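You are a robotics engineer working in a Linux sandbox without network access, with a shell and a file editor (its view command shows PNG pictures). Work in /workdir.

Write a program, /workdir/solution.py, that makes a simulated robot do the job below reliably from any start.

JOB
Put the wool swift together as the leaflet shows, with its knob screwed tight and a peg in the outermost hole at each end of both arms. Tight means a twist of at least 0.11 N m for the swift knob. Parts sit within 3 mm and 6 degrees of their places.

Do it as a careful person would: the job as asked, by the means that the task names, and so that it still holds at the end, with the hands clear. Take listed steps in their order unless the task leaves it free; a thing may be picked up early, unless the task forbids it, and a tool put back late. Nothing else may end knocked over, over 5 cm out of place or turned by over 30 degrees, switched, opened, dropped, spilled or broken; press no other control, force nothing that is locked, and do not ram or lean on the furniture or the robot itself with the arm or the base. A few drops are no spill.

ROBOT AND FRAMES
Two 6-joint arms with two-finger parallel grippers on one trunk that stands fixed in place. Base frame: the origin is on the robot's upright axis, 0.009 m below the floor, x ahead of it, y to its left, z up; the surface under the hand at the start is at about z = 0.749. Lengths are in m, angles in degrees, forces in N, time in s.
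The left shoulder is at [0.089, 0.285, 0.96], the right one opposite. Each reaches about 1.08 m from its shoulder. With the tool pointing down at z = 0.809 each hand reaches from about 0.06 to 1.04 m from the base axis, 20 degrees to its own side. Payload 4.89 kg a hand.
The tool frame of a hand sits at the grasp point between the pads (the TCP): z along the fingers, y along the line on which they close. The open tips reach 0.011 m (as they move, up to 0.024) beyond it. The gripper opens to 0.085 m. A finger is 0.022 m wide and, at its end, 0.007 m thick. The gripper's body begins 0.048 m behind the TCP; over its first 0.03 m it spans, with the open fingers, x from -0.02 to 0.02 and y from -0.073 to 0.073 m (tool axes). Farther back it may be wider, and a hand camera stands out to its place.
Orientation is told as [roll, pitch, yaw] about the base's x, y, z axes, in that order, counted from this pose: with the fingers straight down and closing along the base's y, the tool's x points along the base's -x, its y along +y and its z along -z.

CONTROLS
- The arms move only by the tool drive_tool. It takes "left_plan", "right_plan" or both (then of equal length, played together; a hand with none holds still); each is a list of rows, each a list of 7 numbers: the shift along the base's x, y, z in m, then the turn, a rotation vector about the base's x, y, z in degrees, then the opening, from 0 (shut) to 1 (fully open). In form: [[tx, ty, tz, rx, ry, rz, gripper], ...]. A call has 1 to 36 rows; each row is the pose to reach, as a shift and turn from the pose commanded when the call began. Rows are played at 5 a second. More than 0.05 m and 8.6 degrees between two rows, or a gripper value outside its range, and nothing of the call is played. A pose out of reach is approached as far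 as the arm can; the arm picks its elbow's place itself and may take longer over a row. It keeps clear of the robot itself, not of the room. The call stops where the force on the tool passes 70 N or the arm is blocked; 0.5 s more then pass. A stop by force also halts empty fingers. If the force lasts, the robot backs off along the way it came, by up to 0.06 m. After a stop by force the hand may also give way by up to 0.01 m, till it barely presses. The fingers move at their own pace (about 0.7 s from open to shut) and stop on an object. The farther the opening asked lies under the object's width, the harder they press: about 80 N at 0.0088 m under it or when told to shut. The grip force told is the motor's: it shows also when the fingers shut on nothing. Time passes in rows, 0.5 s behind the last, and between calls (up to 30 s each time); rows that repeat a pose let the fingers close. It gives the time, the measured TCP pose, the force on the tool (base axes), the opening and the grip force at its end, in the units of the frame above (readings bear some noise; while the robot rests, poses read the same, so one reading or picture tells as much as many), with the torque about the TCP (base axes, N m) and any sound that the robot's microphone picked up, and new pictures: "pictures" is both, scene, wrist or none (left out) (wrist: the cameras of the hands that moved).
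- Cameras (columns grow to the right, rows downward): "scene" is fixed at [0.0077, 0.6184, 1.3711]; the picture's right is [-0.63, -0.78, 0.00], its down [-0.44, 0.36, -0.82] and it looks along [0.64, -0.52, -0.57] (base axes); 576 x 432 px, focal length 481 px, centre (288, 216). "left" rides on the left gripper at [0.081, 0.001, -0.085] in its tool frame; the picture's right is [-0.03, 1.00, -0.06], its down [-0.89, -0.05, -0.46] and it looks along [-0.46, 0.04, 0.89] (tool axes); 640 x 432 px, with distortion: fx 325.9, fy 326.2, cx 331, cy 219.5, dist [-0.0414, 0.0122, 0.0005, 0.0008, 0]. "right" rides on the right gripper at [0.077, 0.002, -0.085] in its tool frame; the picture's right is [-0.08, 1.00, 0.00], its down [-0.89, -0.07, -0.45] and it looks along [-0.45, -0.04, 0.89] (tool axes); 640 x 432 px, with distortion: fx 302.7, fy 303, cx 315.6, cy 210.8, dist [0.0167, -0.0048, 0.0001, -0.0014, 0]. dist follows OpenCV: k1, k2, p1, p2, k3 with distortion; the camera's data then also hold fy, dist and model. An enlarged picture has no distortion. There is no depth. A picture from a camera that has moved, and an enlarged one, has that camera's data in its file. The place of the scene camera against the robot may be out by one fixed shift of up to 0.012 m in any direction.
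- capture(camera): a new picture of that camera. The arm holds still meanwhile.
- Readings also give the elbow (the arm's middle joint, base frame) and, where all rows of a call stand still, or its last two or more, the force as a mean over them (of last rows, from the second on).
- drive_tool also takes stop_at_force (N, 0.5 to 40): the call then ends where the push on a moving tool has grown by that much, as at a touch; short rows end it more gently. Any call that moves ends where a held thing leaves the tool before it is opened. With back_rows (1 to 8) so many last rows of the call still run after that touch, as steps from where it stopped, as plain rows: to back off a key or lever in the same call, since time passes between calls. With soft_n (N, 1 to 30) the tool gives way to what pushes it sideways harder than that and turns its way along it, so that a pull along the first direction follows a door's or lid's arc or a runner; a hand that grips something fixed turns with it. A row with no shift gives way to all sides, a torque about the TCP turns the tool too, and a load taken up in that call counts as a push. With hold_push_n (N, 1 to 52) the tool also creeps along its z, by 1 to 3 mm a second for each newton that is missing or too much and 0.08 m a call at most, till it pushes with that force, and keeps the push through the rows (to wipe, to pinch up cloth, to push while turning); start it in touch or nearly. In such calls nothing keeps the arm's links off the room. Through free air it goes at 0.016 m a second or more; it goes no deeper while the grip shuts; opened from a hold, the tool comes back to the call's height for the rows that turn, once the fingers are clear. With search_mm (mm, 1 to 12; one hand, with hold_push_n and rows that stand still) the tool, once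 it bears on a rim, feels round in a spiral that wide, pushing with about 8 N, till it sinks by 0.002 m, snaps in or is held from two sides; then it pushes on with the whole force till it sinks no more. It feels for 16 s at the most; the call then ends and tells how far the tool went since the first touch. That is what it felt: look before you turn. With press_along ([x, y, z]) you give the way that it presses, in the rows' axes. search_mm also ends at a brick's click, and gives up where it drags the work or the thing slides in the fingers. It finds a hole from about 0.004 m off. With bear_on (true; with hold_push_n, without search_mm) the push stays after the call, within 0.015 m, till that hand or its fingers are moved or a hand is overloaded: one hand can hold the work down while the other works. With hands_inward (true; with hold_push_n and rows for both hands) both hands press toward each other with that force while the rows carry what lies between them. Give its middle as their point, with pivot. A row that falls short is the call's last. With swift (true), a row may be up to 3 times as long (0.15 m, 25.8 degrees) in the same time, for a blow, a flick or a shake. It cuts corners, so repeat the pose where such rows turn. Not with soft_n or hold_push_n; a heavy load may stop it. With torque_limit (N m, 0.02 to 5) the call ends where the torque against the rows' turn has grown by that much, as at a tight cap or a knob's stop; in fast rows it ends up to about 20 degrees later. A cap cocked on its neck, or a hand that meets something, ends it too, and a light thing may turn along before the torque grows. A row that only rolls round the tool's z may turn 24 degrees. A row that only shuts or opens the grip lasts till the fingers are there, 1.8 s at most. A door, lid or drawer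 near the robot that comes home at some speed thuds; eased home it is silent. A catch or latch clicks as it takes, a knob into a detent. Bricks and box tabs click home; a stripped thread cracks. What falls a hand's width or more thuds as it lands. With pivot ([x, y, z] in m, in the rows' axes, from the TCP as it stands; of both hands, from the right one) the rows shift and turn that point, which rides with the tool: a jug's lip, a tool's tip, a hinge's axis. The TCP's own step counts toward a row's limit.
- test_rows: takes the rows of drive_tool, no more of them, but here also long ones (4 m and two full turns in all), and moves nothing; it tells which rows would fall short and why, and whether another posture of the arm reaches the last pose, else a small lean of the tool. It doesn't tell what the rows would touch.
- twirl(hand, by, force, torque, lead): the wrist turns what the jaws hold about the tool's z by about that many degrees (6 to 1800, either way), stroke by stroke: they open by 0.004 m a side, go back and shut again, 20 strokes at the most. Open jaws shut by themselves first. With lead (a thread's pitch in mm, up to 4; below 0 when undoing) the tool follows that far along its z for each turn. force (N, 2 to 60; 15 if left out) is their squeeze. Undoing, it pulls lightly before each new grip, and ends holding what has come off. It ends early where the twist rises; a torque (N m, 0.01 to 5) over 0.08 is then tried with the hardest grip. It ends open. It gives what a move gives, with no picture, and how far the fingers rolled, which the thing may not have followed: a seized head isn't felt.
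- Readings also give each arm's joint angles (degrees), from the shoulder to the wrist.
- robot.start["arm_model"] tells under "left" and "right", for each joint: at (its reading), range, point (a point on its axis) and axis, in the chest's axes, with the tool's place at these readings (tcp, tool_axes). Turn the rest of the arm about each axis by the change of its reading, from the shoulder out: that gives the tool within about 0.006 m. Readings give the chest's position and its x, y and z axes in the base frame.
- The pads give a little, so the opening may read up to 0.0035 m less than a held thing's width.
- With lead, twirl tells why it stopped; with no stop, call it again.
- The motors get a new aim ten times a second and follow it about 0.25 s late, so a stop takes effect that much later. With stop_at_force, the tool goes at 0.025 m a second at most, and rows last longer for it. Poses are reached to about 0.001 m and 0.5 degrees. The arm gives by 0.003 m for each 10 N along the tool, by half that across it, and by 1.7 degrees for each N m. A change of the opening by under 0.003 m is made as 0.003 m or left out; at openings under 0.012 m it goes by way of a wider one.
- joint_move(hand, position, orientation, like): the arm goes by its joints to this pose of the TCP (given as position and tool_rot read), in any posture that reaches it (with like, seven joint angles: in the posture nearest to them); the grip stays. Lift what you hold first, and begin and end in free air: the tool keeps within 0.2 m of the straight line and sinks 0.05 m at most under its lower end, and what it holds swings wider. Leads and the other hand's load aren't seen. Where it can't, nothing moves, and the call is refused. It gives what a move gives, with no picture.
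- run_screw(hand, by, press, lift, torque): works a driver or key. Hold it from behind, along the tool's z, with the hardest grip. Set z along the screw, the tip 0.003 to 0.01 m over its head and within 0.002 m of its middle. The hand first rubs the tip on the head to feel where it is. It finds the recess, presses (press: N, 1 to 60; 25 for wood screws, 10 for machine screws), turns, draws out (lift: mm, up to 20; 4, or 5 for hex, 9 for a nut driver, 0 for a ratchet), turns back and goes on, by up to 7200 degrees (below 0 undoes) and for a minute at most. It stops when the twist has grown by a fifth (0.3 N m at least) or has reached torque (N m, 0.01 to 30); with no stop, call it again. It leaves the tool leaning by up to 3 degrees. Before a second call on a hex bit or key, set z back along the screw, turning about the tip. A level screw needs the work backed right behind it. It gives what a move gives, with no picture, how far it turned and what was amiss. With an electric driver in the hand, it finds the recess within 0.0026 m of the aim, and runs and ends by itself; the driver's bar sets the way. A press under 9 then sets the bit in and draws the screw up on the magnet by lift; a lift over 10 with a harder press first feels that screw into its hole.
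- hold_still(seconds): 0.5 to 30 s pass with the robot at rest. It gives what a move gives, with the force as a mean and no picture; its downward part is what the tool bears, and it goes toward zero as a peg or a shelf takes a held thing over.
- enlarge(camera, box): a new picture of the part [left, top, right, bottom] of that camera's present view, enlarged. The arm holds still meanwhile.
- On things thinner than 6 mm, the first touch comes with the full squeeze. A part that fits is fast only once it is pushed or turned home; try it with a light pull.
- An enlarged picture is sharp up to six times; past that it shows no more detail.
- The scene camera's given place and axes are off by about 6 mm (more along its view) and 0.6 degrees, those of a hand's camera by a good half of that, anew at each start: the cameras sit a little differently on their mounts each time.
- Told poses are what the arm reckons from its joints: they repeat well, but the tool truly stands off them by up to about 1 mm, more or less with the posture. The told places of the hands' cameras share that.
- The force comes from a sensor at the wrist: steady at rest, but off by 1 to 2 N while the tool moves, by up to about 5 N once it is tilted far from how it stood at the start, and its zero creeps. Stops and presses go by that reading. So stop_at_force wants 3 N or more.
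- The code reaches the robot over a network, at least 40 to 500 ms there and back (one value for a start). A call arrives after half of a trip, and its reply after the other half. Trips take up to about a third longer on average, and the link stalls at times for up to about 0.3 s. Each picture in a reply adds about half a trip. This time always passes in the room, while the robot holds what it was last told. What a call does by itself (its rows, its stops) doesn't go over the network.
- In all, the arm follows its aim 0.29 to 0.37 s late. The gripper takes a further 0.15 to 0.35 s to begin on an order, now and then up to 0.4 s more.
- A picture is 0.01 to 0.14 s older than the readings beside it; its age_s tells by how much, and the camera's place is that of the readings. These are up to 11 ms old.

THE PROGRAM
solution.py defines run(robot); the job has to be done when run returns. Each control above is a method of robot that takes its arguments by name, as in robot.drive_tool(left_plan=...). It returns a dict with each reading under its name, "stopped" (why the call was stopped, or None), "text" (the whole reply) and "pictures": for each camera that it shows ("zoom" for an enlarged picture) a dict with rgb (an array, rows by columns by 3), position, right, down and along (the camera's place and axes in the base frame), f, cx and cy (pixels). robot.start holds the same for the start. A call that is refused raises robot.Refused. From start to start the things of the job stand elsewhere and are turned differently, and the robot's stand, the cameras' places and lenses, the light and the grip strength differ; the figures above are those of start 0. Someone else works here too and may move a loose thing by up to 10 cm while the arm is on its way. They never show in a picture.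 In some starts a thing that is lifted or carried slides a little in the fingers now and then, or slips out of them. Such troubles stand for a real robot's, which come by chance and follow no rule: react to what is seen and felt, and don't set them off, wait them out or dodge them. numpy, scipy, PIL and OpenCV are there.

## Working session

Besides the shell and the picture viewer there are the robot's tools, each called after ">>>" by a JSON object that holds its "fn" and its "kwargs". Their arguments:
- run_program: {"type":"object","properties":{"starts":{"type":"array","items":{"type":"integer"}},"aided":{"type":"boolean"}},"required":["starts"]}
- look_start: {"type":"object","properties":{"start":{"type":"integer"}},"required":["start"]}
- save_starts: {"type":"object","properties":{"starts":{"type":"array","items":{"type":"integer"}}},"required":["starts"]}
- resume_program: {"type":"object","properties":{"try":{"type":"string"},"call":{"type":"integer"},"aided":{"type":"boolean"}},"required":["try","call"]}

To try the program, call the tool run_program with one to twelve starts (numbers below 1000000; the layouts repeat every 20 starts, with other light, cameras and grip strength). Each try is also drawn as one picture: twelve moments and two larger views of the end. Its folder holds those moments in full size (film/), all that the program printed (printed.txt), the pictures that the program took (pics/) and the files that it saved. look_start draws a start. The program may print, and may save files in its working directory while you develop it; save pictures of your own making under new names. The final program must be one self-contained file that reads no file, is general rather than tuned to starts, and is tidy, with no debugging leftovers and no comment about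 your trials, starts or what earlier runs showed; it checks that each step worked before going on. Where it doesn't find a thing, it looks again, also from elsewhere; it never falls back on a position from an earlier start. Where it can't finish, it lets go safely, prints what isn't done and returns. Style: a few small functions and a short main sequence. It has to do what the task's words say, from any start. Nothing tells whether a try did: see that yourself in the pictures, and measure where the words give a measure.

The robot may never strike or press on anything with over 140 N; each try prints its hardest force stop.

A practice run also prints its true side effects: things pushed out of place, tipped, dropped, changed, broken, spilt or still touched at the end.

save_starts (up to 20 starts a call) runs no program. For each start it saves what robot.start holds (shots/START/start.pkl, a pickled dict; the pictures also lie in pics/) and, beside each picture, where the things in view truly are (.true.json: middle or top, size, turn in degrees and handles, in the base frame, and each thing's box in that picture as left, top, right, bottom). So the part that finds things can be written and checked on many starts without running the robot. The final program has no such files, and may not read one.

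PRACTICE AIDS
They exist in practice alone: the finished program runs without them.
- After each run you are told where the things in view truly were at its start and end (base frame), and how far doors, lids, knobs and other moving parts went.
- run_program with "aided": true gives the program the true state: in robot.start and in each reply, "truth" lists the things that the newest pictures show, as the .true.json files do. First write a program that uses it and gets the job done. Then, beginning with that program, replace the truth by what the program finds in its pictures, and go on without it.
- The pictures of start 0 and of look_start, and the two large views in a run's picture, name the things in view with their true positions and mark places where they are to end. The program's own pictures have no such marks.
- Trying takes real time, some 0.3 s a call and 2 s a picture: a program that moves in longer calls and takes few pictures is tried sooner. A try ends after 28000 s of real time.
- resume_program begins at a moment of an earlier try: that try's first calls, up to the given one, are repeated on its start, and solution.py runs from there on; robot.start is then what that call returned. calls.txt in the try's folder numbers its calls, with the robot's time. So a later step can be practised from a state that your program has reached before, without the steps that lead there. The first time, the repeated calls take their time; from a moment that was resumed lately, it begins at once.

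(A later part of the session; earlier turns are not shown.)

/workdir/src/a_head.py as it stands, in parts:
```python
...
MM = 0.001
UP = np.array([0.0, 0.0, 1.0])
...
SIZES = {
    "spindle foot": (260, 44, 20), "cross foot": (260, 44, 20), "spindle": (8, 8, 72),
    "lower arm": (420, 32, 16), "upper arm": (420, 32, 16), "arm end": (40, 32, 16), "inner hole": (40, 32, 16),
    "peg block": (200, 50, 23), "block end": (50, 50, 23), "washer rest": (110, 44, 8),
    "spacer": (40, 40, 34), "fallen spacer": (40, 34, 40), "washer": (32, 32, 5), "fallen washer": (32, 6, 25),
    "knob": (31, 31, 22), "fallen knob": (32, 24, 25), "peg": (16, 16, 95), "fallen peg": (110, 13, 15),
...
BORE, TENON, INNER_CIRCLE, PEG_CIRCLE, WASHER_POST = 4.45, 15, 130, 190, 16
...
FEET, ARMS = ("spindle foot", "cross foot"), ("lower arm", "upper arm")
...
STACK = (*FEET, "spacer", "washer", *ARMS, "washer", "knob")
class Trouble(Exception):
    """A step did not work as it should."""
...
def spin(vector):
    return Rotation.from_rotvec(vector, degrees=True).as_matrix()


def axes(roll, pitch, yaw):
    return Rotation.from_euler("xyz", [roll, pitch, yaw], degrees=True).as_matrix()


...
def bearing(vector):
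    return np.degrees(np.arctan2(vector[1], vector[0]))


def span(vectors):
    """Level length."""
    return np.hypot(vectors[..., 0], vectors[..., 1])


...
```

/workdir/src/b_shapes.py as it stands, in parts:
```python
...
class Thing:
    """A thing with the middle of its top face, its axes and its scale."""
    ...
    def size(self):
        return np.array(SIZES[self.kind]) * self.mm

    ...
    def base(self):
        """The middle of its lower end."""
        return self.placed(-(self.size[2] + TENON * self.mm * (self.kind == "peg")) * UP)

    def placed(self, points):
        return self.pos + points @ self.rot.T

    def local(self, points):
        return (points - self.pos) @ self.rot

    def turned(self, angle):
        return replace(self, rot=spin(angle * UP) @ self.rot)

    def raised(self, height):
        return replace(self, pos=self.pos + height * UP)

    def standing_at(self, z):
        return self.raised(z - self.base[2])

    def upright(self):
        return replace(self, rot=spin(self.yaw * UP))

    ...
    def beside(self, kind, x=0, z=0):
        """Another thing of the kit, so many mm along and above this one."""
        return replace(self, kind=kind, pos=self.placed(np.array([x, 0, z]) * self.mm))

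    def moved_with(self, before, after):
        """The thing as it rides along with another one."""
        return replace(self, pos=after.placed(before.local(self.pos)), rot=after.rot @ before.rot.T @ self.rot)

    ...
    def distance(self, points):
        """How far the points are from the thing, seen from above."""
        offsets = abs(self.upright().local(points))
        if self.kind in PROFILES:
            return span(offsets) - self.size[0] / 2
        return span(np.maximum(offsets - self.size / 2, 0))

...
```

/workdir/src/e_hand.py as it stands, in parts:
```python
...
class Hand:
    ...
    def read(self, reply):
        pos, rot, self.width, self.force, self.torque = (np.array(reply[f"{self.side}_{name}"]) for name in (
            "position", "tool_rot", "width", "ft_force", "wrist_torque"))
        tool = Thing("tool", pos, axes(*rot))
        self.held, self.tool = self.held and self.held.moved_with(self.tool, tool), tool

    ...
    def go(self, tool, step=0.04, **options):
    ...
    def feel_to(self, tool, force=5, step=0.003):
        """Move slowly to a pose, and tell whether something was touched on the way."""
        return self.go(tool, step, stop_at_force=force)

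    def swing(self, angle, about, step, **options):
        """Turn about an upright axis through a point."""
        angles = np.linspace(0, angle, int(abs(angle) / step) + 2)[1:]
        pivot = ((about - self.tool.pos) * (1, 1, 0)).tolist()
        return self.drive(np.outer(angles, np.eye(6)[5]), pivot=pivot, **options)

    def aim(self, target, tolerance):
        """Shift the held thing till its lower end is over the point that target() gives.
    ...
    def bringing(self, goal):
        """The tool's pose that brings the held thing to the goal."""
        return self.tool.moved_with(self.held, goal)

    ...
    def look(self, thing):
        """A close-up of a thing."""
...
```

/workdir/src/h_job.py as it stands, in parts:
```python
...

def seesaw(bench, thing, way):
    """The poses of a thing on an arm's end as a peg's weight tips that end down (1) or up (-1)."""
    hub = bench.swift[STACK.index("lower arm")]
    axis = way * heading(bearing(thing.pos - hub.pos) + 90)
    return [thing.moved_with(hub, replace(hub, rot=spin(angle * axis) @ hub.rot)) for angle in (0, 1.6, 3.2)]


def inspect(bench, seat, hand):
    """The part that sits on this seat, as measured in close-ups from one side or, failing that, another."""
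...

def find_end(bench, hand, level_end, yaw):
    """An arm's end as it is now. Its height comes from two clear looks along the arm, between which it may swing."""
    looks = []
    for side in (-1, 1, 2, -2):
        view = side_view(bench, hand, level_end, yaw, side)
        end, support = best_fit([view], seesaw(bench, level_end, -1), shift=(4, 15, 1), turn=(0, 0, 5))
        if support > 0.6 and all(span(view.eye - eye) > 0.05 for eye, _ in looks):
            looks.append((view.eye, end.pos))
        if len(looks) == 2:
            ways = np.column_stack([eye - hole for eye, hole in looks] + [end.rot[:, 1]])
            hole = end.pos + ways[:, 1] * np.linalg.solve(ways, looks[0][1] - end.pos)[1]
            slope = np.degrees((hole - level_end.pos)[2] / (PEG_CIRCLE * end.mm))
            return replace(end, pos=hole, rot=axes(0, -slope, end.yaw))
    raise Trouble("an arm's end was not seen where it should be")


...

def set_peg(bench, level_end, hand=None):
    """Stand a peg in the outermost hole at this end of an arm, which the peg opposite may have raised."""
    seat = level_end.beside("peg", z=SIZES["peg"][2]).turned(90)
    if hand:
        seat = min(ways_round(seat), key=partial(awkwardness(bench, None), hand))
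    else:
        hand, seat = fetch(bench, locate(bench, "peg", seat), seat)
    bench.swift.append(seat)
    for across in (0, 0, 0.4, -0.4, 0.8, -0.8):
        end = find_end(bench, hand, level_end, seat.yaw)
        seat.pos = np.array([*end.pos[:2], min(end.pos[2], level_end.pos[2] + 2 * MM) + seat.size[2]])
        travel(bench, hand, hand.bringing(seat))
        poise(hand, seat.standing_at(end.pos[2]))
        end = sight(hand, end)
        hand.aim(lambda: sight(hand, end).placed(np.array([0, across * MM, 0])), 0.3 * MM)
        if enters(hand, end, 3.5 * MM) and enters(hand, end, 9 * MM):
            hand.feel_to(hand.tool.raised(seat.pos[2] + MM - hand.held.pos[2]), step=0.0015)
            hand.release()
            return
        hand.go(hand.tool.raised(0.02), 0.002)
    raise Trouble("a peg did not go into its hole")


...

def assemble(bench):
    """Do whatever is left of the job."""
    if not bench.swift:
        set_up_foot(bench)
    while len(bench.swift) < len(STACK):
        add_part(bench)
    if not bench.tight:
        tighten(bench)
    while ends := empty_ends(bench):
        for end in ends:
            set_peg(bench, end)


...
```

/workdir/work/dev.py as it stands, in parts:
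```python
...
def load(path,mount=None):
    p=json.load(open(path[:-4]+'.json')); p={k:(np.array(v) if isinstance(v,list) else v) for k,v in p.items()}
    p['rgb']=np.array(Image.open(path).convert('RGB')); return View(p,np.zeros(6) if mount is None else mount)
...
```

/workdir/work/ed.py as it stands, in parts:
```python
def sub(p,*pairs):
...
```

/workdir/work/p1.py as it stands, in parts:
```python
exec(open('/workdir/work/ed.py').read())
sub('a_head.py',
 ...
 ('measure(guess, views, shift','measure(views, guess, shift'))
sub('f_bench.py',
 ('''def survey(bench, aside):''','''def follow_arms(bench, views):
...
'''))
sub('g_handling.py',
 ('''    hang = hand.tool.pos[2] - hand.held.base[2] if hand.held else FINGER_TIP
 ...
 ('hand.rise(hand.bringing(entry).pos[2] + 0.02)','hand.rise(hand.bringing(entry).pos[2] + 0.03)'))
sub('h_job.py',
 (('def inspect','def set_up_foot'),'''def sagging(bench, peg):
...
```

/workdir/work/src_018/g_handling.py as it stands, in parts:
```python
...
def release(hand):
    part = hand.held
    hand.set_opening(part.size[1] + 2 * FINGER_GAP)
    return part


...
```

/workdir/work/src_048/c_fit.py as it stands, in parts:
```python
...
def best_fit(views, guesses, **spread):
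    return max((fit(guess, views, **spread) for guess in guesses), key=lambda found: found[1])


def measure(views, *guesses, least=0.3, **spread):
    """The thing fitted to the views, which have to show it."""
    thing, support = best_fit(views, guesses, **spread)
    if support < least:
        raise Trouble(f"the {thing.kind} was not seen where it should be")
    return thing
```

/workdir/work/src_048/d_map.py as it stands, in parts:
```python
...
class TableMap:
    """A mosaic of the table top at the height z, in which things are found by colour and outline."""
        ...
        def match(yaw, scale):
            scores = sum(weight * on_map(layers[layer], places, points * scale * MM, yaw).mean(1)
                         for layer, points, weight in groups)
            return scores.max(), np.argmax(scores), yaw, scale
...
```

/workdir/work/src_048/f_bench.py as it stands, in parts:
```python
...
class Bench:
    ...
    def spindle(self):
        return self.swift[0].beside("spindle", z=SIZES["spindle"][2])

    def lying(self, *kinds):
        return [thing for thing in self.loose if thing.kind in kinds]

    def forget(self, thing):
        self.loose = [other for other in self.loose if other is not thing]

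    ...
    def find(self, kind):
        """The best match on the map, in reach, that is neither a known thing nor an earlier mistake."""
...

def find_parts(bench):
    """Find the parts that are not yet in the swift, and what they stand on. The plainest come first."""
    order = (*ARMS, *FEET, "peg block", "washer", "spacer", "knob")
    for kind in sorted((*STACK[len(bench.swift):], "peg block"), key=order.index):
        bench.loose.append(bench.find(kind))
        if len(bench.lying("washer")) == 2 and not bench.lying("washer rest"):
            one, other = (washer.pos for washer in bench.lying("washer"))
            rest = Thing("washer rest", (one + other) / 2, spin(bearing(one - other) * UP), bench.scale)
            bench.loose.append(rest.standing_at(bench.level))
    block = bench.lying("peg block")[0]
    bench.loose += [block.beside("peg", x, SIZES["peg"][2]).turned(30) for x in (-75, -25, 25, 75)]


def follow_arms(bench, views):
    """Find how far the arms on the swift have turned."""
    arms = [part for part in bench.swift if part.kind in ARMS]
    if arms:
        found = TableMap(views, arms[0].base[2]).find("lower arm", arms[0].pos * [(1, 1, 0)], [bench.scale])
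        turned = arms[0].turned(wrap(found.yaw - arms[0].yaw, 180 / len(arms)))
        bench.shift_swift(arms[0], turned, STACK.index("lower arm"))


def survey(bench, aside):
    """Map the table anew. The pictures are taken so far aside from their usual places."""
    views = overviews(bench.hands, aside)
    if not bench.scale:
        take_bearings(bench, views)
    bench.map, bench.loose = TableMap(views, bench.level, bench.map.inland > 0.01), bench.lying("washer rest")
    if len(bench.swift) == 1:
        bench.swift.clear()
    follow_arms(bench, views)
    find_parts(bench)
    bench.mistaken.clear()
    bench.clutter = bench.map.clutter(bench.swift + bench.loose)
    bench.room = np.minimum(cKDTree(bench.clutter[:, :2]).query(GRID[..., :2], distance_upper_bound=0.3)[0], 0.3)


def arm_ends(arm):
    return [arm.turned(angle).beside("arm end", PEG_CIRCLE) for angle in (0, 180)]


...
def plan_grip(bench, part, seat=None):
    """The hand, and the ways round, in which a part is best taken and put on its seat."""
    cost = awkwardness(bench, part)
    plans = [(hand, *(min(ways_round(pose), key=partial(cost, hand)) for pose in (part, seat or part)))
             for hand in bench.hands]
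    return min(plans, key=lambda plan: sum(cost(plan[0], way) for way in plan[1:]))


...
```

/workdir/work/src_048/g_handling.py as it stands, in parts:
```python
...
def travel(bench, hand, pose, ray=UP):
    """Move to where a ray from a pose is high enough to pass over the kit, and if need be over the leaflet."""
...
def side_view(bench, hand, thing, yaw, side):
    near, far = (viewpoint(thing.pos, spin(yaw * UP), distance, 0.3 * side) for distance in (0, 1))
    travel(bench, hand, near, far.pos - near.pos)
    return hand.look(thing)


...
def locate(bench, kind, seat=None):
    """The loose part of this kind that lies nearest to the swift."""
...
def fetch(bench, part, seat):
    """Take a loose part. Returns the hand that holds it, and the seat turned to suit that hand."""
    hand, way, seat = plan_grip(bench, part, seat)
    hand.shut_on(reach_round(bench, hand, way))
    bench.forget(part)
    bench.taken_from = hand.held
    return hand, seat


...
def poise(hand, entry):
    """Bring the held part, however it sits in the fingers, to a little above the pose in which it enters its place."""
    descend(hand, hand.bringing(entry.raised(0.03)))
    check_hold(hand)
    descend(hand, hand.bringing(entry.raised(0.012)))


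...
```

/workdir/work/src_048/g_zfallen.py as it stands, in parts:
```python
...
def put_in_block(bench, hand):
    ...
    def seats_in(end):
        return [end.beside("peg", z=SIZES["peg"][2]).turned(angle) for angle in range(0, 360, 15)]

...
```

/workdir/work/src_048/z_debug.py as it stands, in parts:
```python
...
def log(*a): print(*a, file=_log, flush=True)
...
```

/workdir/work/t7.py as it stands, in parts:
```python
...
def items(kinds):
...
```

```bash
cd /workdir && cat > work/miss.py <<'E'
exec(open('/workdir/work/dev.py').read())
cam=lambda m: Thing('tool',np.array(m[0]['position']),np.column_stack([m[0][k] for k in ('right','down','along')]))
rows=[]
for run in sorted(sum((glob.glob('/workdir/runs/%s_*'%a) for a in sys.argv[1:]),[])):
    try: F=pickle.load(open(run+'/rec.pkl','rb'))['fits']
    except Exception: continue
    for i,(g,vs,kw,t,q,who) in enumerate(F):
        if kw.get('shift')==(0.3,0.3,3) and F[i-2][0][0]=='peg' and F[i-1][2].get('shift')!=(0.3,0.3,3):
            peg,end=Thing(*F[i-2][3]),Thing(*F[i-1][3]); T=Thing(*(t if q>=F[i+1][4] else F[i+1][3]))
            now=peg.moved_with(cam(F[i-1][1][0]),cam(vs[0])); e=end.upright()
            rows.append([int(run.split('start')[1]),*e.local(peg.base)[:2]*1000,*e.local(now.base)*1000,(T.pos[2]-end.pos[2])*1000])
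r=np.array(rows); r=r[r[:,-1]>-5]; np.set_printoptions(precision=2)
print(len(r),'aim sd',r[:,1:3].std(0),'after sd',r[:,3:6].std(0),'mean',r[:,3:6].mean(0),'drift sd',(r[:,3:5]-r[:,1:3]).std(0))
bad=r[:,-1]<-1.4; print(r[bad|(r[:,-1]>3)]); print('good dz',r[~bad,-1].mean(),r[~bad,-1].std())
for lo,hi in ((0,.15),(.15,.3),(.3,.45),(.45,2)):
    for c in (3,4): m=(abs(r[:,c])>=lo)&(abs(r[:,c])<hi); print('RT'[c-3],lo,m.sum(),bad[m].sum(),end='   ')
    print()
E
python work/miss.py 041 048 049
```

```text
238 aim sd [0.1  0.12] after sd [0.23 0.26 0.36] mean [ 0.    0.02 -3.34] drift sd [0.22 0.23]
[[105.    -0.    -0.09  -0.64  -0.02  -3.03  -1.43]
 [109.    -0.16  -0.11  -0.21   0.2   -3.41  -1.82]
 [101.    -0.24   0.02  -0.18   0.36  -3.35  -2.25]
 [112.    -0.05   0.21  -0.2    0.28  -3.11  -2.06]
 [112.     0.1    0.01  -0.32   0.17  -3.2   -1.62]
 [122.    -0.21   0.02  -0.2   -0.18  -2.93  -2.47]
 [101.    -0.14  -0.03   0.31  -0.26  -3.37   5.81]
 [114.    -0.1    0.15  -0.21   0.57  -3.04  -2.07]
 [115.    -0.08  -0.02  -0.3   -0.1   -3.44  -2.22]
 [115.    -0.14  -0.08  -0.18  -0.56  -3.18  -1.68]
 [116.    -0.05   0.13  -0.39  -0.03  -2.96  -1.75]
 [116.    -0.13   0.15  -0.51  -0.12  -3.76  -2.97]
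 [116.    -0.15  -0.05  -0.18  -0.27  -3.48  -1.68]
 [116.     0.01  -0.12  -0.25   0.06  -3.69  -2.62]
 [122.    -0.08  -0.13  -0.19  -0.33  -2.91  -1.7 ]]
good dz -0.015907502840512806 0.6079631011507057
R 0 111 0   T 0 109 5   
R 0.15 84 9   T 0.15 72 5   
R 0.3 30 3   T 0.3 32 2   
R 0.45 13 2   T 0.45 25 2   
```

```bash
cd /workdir && cat > work/drift.py <<'E'
import re,glob,numpy as np
D={}
for f in glob.glob('/workdir/runs/04[189]_*/log.txt'):
    L=[]
    for l in open(f):
        m=re.match(r"\s*(\d+)\s+[\d.]+ ([lr]) n=(\d+) \[(.*?)\] \[(.*?)\] w(\S+)",l)
        if m: L.append((int(m[3]),np.array(m[4].split(),float)*1000,np.array(m[5].split(','),float),'stop_at' in l,float(m[6]),'stopped' in l))
    for i in range(1,len(L)-4):
        if L[i][0]==1 and L[i][4]<20 and all(L[i+k][3] and not L[i+k][5] for k in (1,2,3)):
            for k in (1,2,3): D.setdefault(k,[]).append([*(L[i+k][1]-L[i+k-1][1]),*(L[i+k][2]-L[i+k-1][2])])
np.set_printoptions(precision=2,suppress=True)
for k,d in D.items(): d=np.array(d); print(k,len(d),d.mean(0),d.std(0))
print(np.corrcoef(np.array(D[1])[:,0],np.array(D[2])[:,0])[0,1])
E
python work/drift.py
```

```text
1 223 [  0.01  -0.01 -15.34   0.     0.    -0.  ] [0.26 0.18 0.61 0.02 0.02 0.02]
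2 223 [ 0.03  0.01 -5.62  0.   -0.    0.  ] [0.19 0.16 0.59 0.03 0.02 0.01]
3 223 [-0.01  0.01 -5.16  0.    0.   -0.  ] [0.17 0.16 1.48 0.02 0.02 0.01]
-0.48895402935012844
```

```bash
cd /workdir && python - <<'E'
exec(open('/workdir/work/ed.py').read())
sub('h_job.py',(("def set_peg(","def assemble"),'''def set_peg(bench, level_hole):
    """Stand a peg in a hole of an arm, which the peg opposite may have raised."""
    seat = peg_in(level_hole).turned(90)
    hand, seat = fetch(bench, locate(bench, "peg", seat), seat)
    hand.go(hand.tool.raised(0.02), 0.001)
    bench.swift.append(seat)
    for outward, across in PEG_AIMS:
        hole = find_hole(bench, hand, level_hole, seat.yaw)
        seat.pos = np.array([*hole.pos[:2], min(hole.pos[2], level_hole.pos[2] + 2 * MM) + seat.size[2]])
        travel(bench, hand, hand.bringing(seat))
        poise(hand, seat.standing_at(hole.pos[2]))
        hole = sight(hand, hole)
        hand.aim(lambda: sight(hand, hole).placed(np.array([outward, across, 0]) * MM), 0.3 * MM)
        if all(enters(hand, hole, depth * MM) for depth in (3.5, 6, 9.5)):
            hand.feel_to(hand.tool.raised(seat.pos[2] + 1.5 * MM - hand.held.pos[2]), step=0.0015)
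            hand.release()
            return
        hand.go(hand.tool.raised(0.02), 0.001)
    raise Trouble("a peg did not go into its hole")


def empty_ends(bench):
    """The ends of the arms that have no peg, the upper arm's first. Pegs that were set earlier are looked at again."""
    for peg in bench.swift[len(STACK):]:
        try:
            inspect(bench, peg, plan_grip(bench, peg)[0])
        except Trouble:
            bench.swift.remove(peg)
            bench.loose.append(peg)
    ends = [end for arm in bench.swift[::-1] if arm.kind in ARMS for end in arm_ends(arm)]
    return [end for end in ends if all(end.distance(peg.pos) > 0 for peg in bench.swift[len(STACK):])]


def set_pegs(bench):
    """A lone peg at its end would tip the upper arm, so one of the lower arm's pegs first serves as a counterweight."""
    inner_hole = bench.swift[STACK.index("upper arm")].turned(180).beside("inner hole", INNER_CIRCLE)
    while ends := empty_ends(bench):
        if len(bench.swift) == len(STACK):
            set_peg(bench, inner_hole)
        for end in ends[:-2]:
            set_peg(bench, end)
        bench.swift = [part for part in bench.swift if inner_hole.distance(part.pos) > 0]
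        bench.loose.append(peg_in(inner_hole).turned(90))
        for end in ends[-2:]:
            set_peg(bench, end)


'''),
 ('''    while ends := empty_ends(bench):
        for end in ends:
            set_peg(bench, end)
''','''    set_pegs(bench)
'''),
 (("def find_end(","def set_peg("),'''def find_hole(bench, hand, level_hole, yaw):
    """An arm's hole as it is now. Its height comes from two clear looks along the arm, between which it may swing."""
    looks = []
    for side in (-1, 1, 2, -2):
        view = side_view(bench, hand, level_hole, yaw, side)
        hole, support = best_fit([view], seesaw(bench, level_hole, -1), shift=(4, 15, 1), turn=(0, 0, 5))
        if support > 0.6 and all(span(view.eye - eye) > 0.05 for eye, _ in looks):
            looks.append((view.eye, hole.pos))
        if len(looks) == 2:
            ways = np.column_stack([eye - seen for eye, seen in looks] + [hole.rot[:, 1]])
            pos = hole.pos + ways[:, 1] * np.linalg.solve(ways, looks[0][1] - hole.pos)[1]
            slope = np.degrees((pos - level_hole.pos)[2] / span(pos - bench.spindle.pos))
            return replace(hole, pos=pos, rot=axes(0, -slope, hole.yaw))
    raise Trouble("an arm's hole was not seen where it should be")


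def sight(hand, hole):
    """Measure the held peg's tip and the hole under it in one picture."""
    views = [hand.look(hole.raised(0.02))]
    hand.held = measure(views, hand.held, shift=(0.5, 0.5, 0))
    return measure(views, hole, shift=(1.5, 2, 1), turn=(0, 0, 0.5))


def enters(hand, hole, depth):
    """Sink the held peg's tip and tell whether it is in the hole. On the rim it tips the arm with hardly any force."""
    hand.feel_to(hand.tool.raised(hole.pos[2] - depth - hand.held.base[2]), step=0.001)
    seen, support = best_fit([hand.look(hole.raised(0.02))], (hole, hole.raised(-depth)), shift=(0.3, 0.3, 3))
    return support > 0.2 and abs(seen.pos[2] - hole.pos[2]) < 0.42 * depth


'''),
 ("def seesaw(","""# Where to aim a peg (mm): out along the arm, as it catches more easily on the hole's inner side, and across it.
PEG_AIMS = [(0.15, 0), (0.3, 0), (0.2, 0.4), (0.2, -0.4), (0, 0), (0.2, 0.8), (0.2, -0.8)]


def seesaw("""))
sub('f_bench.py',("def arm_ends(arm):",'''def peg_in(hole):
    return hole.beside("peg", z=SIZES["peg"][2])


def arm_ends(arm):'''),
 (("def find_parts(","def follow_arms"),'''def find_parts(bench):
    """Find the parts that are not yet in the swift, and what they stand on. The plainest come first."""
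    order = (*ARMS, *FEET, "peg block", "washer", "spacer", "knob")
    blocks, bench.loose = bench.lying("peg block"), bench.lying("washer rest")
    for kind in sorted((*STACK[len(bench.swift):], "peg block"), key=order.index):
        thing = bench.find(kind)
        unmoved = [block for block in blocks if kind == block.kind and span(block.pos - thing.pos) < 0.035]
        bench.loose += unmoved or [thing]
        if len(bench.lying("washer")) == 2 and not bench.lying("washer rest"):
            one, other = (washer.pos for washer in bench.lying("washer"))
            rest = Thing("washer rest", (one + other) / 2, spin(bearing(one - other) * UP), bench.scale)
            bench.loose.append(rest.standing_at(bench.level))
    block = bench.lying("peg block")[0]
    bench.loose += [block.beside("peg", x, SIZES["peg"][2]).turned(30) for x in (-75, -25, 25, 75)]


'''),
 ('bench.map, bench.loose = TableMap(views, bench.level, bench.map.inland > 0.01), bench.lying("washer rest")','bench.map = TableMap(views, bench.level, bench.map.inland > 0.01)'))
sub('g_handling.py',("    bench.forget(part)\n    bench.taken_from = hand.held\n","    bench.forget(part)\n    if part.base[2] < bench.level + 0.035:\n        bench.taken_from = hand.held\n"))
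sub('g_zfallen.py',('end.beside("peg", z=SIZES["peg"][2]).turned(angle)','peg_in(end).turned(angle)'))
E
sh build.sh; python work/names.py
python - <<'E'
import pickle,glob,numpy as np
q={}
for f in glob.glob('/workdir/runs/049_*/rec.pkl'):
    F=pickle.load(open(f,'rb'))['fits']; i=0
    while i<len(F):
        if F[i][2].get('shift')==(0.3,0.3,3): q.setdefault(F[i][0][0],[]).append(max(F[i][4],F[i+1][4])); i+=1
        i+=1
for k in q: print(k,np.round(sorted(q[k])[:8],2))
E
grep -v "FIT\|TRUTH\|MAP" runs/049_start122/log.txt | grep -B14 -m1 "TROUBLE in.*slipped" | cut -c1-100 | sed 's/  */ /g'; echo;  grep -v "FIT\|TRUTH\|MAP" runs/049_start122/log.txt | grep -B6 "== let_go" | sed -n 17,24p | cut -c1-100 | sed 's/  */ /g'; echo; grep -v "FIT\|TRUTH\|MAP" runs/049_start112/log.txt | grep -B5 -m1 "TROUBLE in.*peg slipped" | cut -c1-100 | sed 's/  */ /g'
```

```text
1463 solution.py
undefined set()
unused set() {'_eye', '_'}
long [1407, 1408, 1416, 1451, 1455, 1461, 1463]
inner hole [0.16 0.16 0.26 0.28 0.28 0.3  0.3  0.32]
arm end [0.4  0.43 0.43 0.43 0.44 0.44 0.44 0.44]
1152 2204.2 l n=36 [0.7156 0.4478 0.9312] [0.0, -0.5, -75.2] w13.3 F [-0.3 0.7 0.9] Tz -0.01 {'sto
1153 2211.7 l n=33 [0.7157 0.4479 0.7734] [0.0, -0.4, -75.2] w13.3 F [-0.9 0.8 2.5] Tz 0.0 {'stop_
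1154 2213.7 l n=4 [0.7157 0.4479 0.7735] [0.0, -0.4, -75.2] w31.9 F [-0.6 0.4 1. ] Tz 0.0 
== find_fallen left fallen peg call 1154
1155 2216.3 l n=9 [0.7151 0.4476 0.9608] [0.2, -0.4, -75.2] w31.9 F [-0.4 0.7 0.3] Tz -0.01 
1156 2219.7 l n=13 [0.7333 0.3369 0.9606] [0.1, -0.1, 11.9] w31.9 F [-0.2 0.7 0.4] Tz -0.01 
1158 2222.1 l n=6 [0.6966 0.5081 0.9608] [0.0, -0.1, 11.8] w31.9 F [-0.3 0.6 0.4] Tz 0.01 
== take_fallen left peg 35 call 1159
1160 2229.1 l n=14 [0.7178 0.4581 0.9616] [0.1, -34.9, -75.3] w31.9 F [-0.7 -0.2 -1.2] Tz -0.02 
1161 2237.2 l n=36 [0.7174 0.4573 0.7878] [0.1, -34.9, -75.2] w31.9 F [-0.6 -0.2 -1.2] Tz -0.02 {'st
1162 2239.0 l n=5 [0.7174 0.4574 0.7754] [-0.3, -35.3, -75.5] w31.9 F [-0.7 0. -1. ] Tz -0.01 {'st
1163 2241.2 l n=4 [0.7174 0.4574 0.7753] [-0.3, -35.3, -75.5] w13.3 F [-0.7 -0.5 -1. ] Tz 0.01 
== put_in_block left call 1163
1164 2243.1 l n=12 [0.7176 0.4577 0.9015] [-0.1, -35.1, -75.5] w0.0 F [-0.9 -0.2 -1.3] Tz -0.03 sto
!! TROUBLE in put_in_block the peg slipped out of the fingers

1257 2470.8 l n=16 [ 0.6927 -0.09 1.0373] [-0.3, 10.8, -16.5] w12.7 F [0.1 0.3 0.2] Tz 0.01 
1258 2472.1 l n=36 [ 0.6908 -0.0915 1.032 ] [-0.3, 11.7, -14.4] w12.7 F [ 0.3 0.5 -0.2] Tz 0.05 {'
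1259 2473.3 l n=2 [ 0.6915 -0.094 1.0282] [-1.3, 11.8, -12.6] w12.7 F [-0.9 -0.3 0.2] Tz -0.01 {'
1261 2475.7 l n=36 [ 0.691 -0.0959 1.0237] [-1.6, 12.9, -10.7] w12.7 F [-0.3 0.3 0.2] Tz 0.02 {'
1262 2477.2 l n=3 [ 0.6925 -0.1012 1.0146] [-3.7, 13.9, -6.9] w12.7 F [-0.3 0.6 -0.1] Tz 0.02 {'st
1263 2477.2 l n=4 [ 0.6925 -0.1012 1.0146] [-3.7, 13.9, -6.9] w12.7 F [-0.3 0.6 -0.1] Tz 0.02 
== let_go call 1263
--

 512 1048.4 r n=11 [ 0.6684 -0.5443 0.8394] [-0.1, 0.2, -103.5] w30.4 F [-0.1 -0.5 1.6] Tz 0.0 {'s
 513 1050.6 r n=4 [ 0.6684 -0.5443 0.8394] [-0.1, 0.2, -103.6] w14.7 F [ 0.1 -0.3 1.7] Tz 0.0 
 514 1053.1 r n=9 [ 0.6682 -0.5444 1.0192] [-0.1, 0.2, -103.6] w14.7 F [-0.2 -0.3 0.4] Tz -0.02 
 SOUND thud
 515 1056.0 r n=16 [ 0.5687 -0.3081 1.0195] [0.0, 0.0, -28.5] w0.0 F [-0.6 -0.6 0.7] Tz -0.02 sto
!! TROUBLE in set_peg the peg slipped out of the fingers
```

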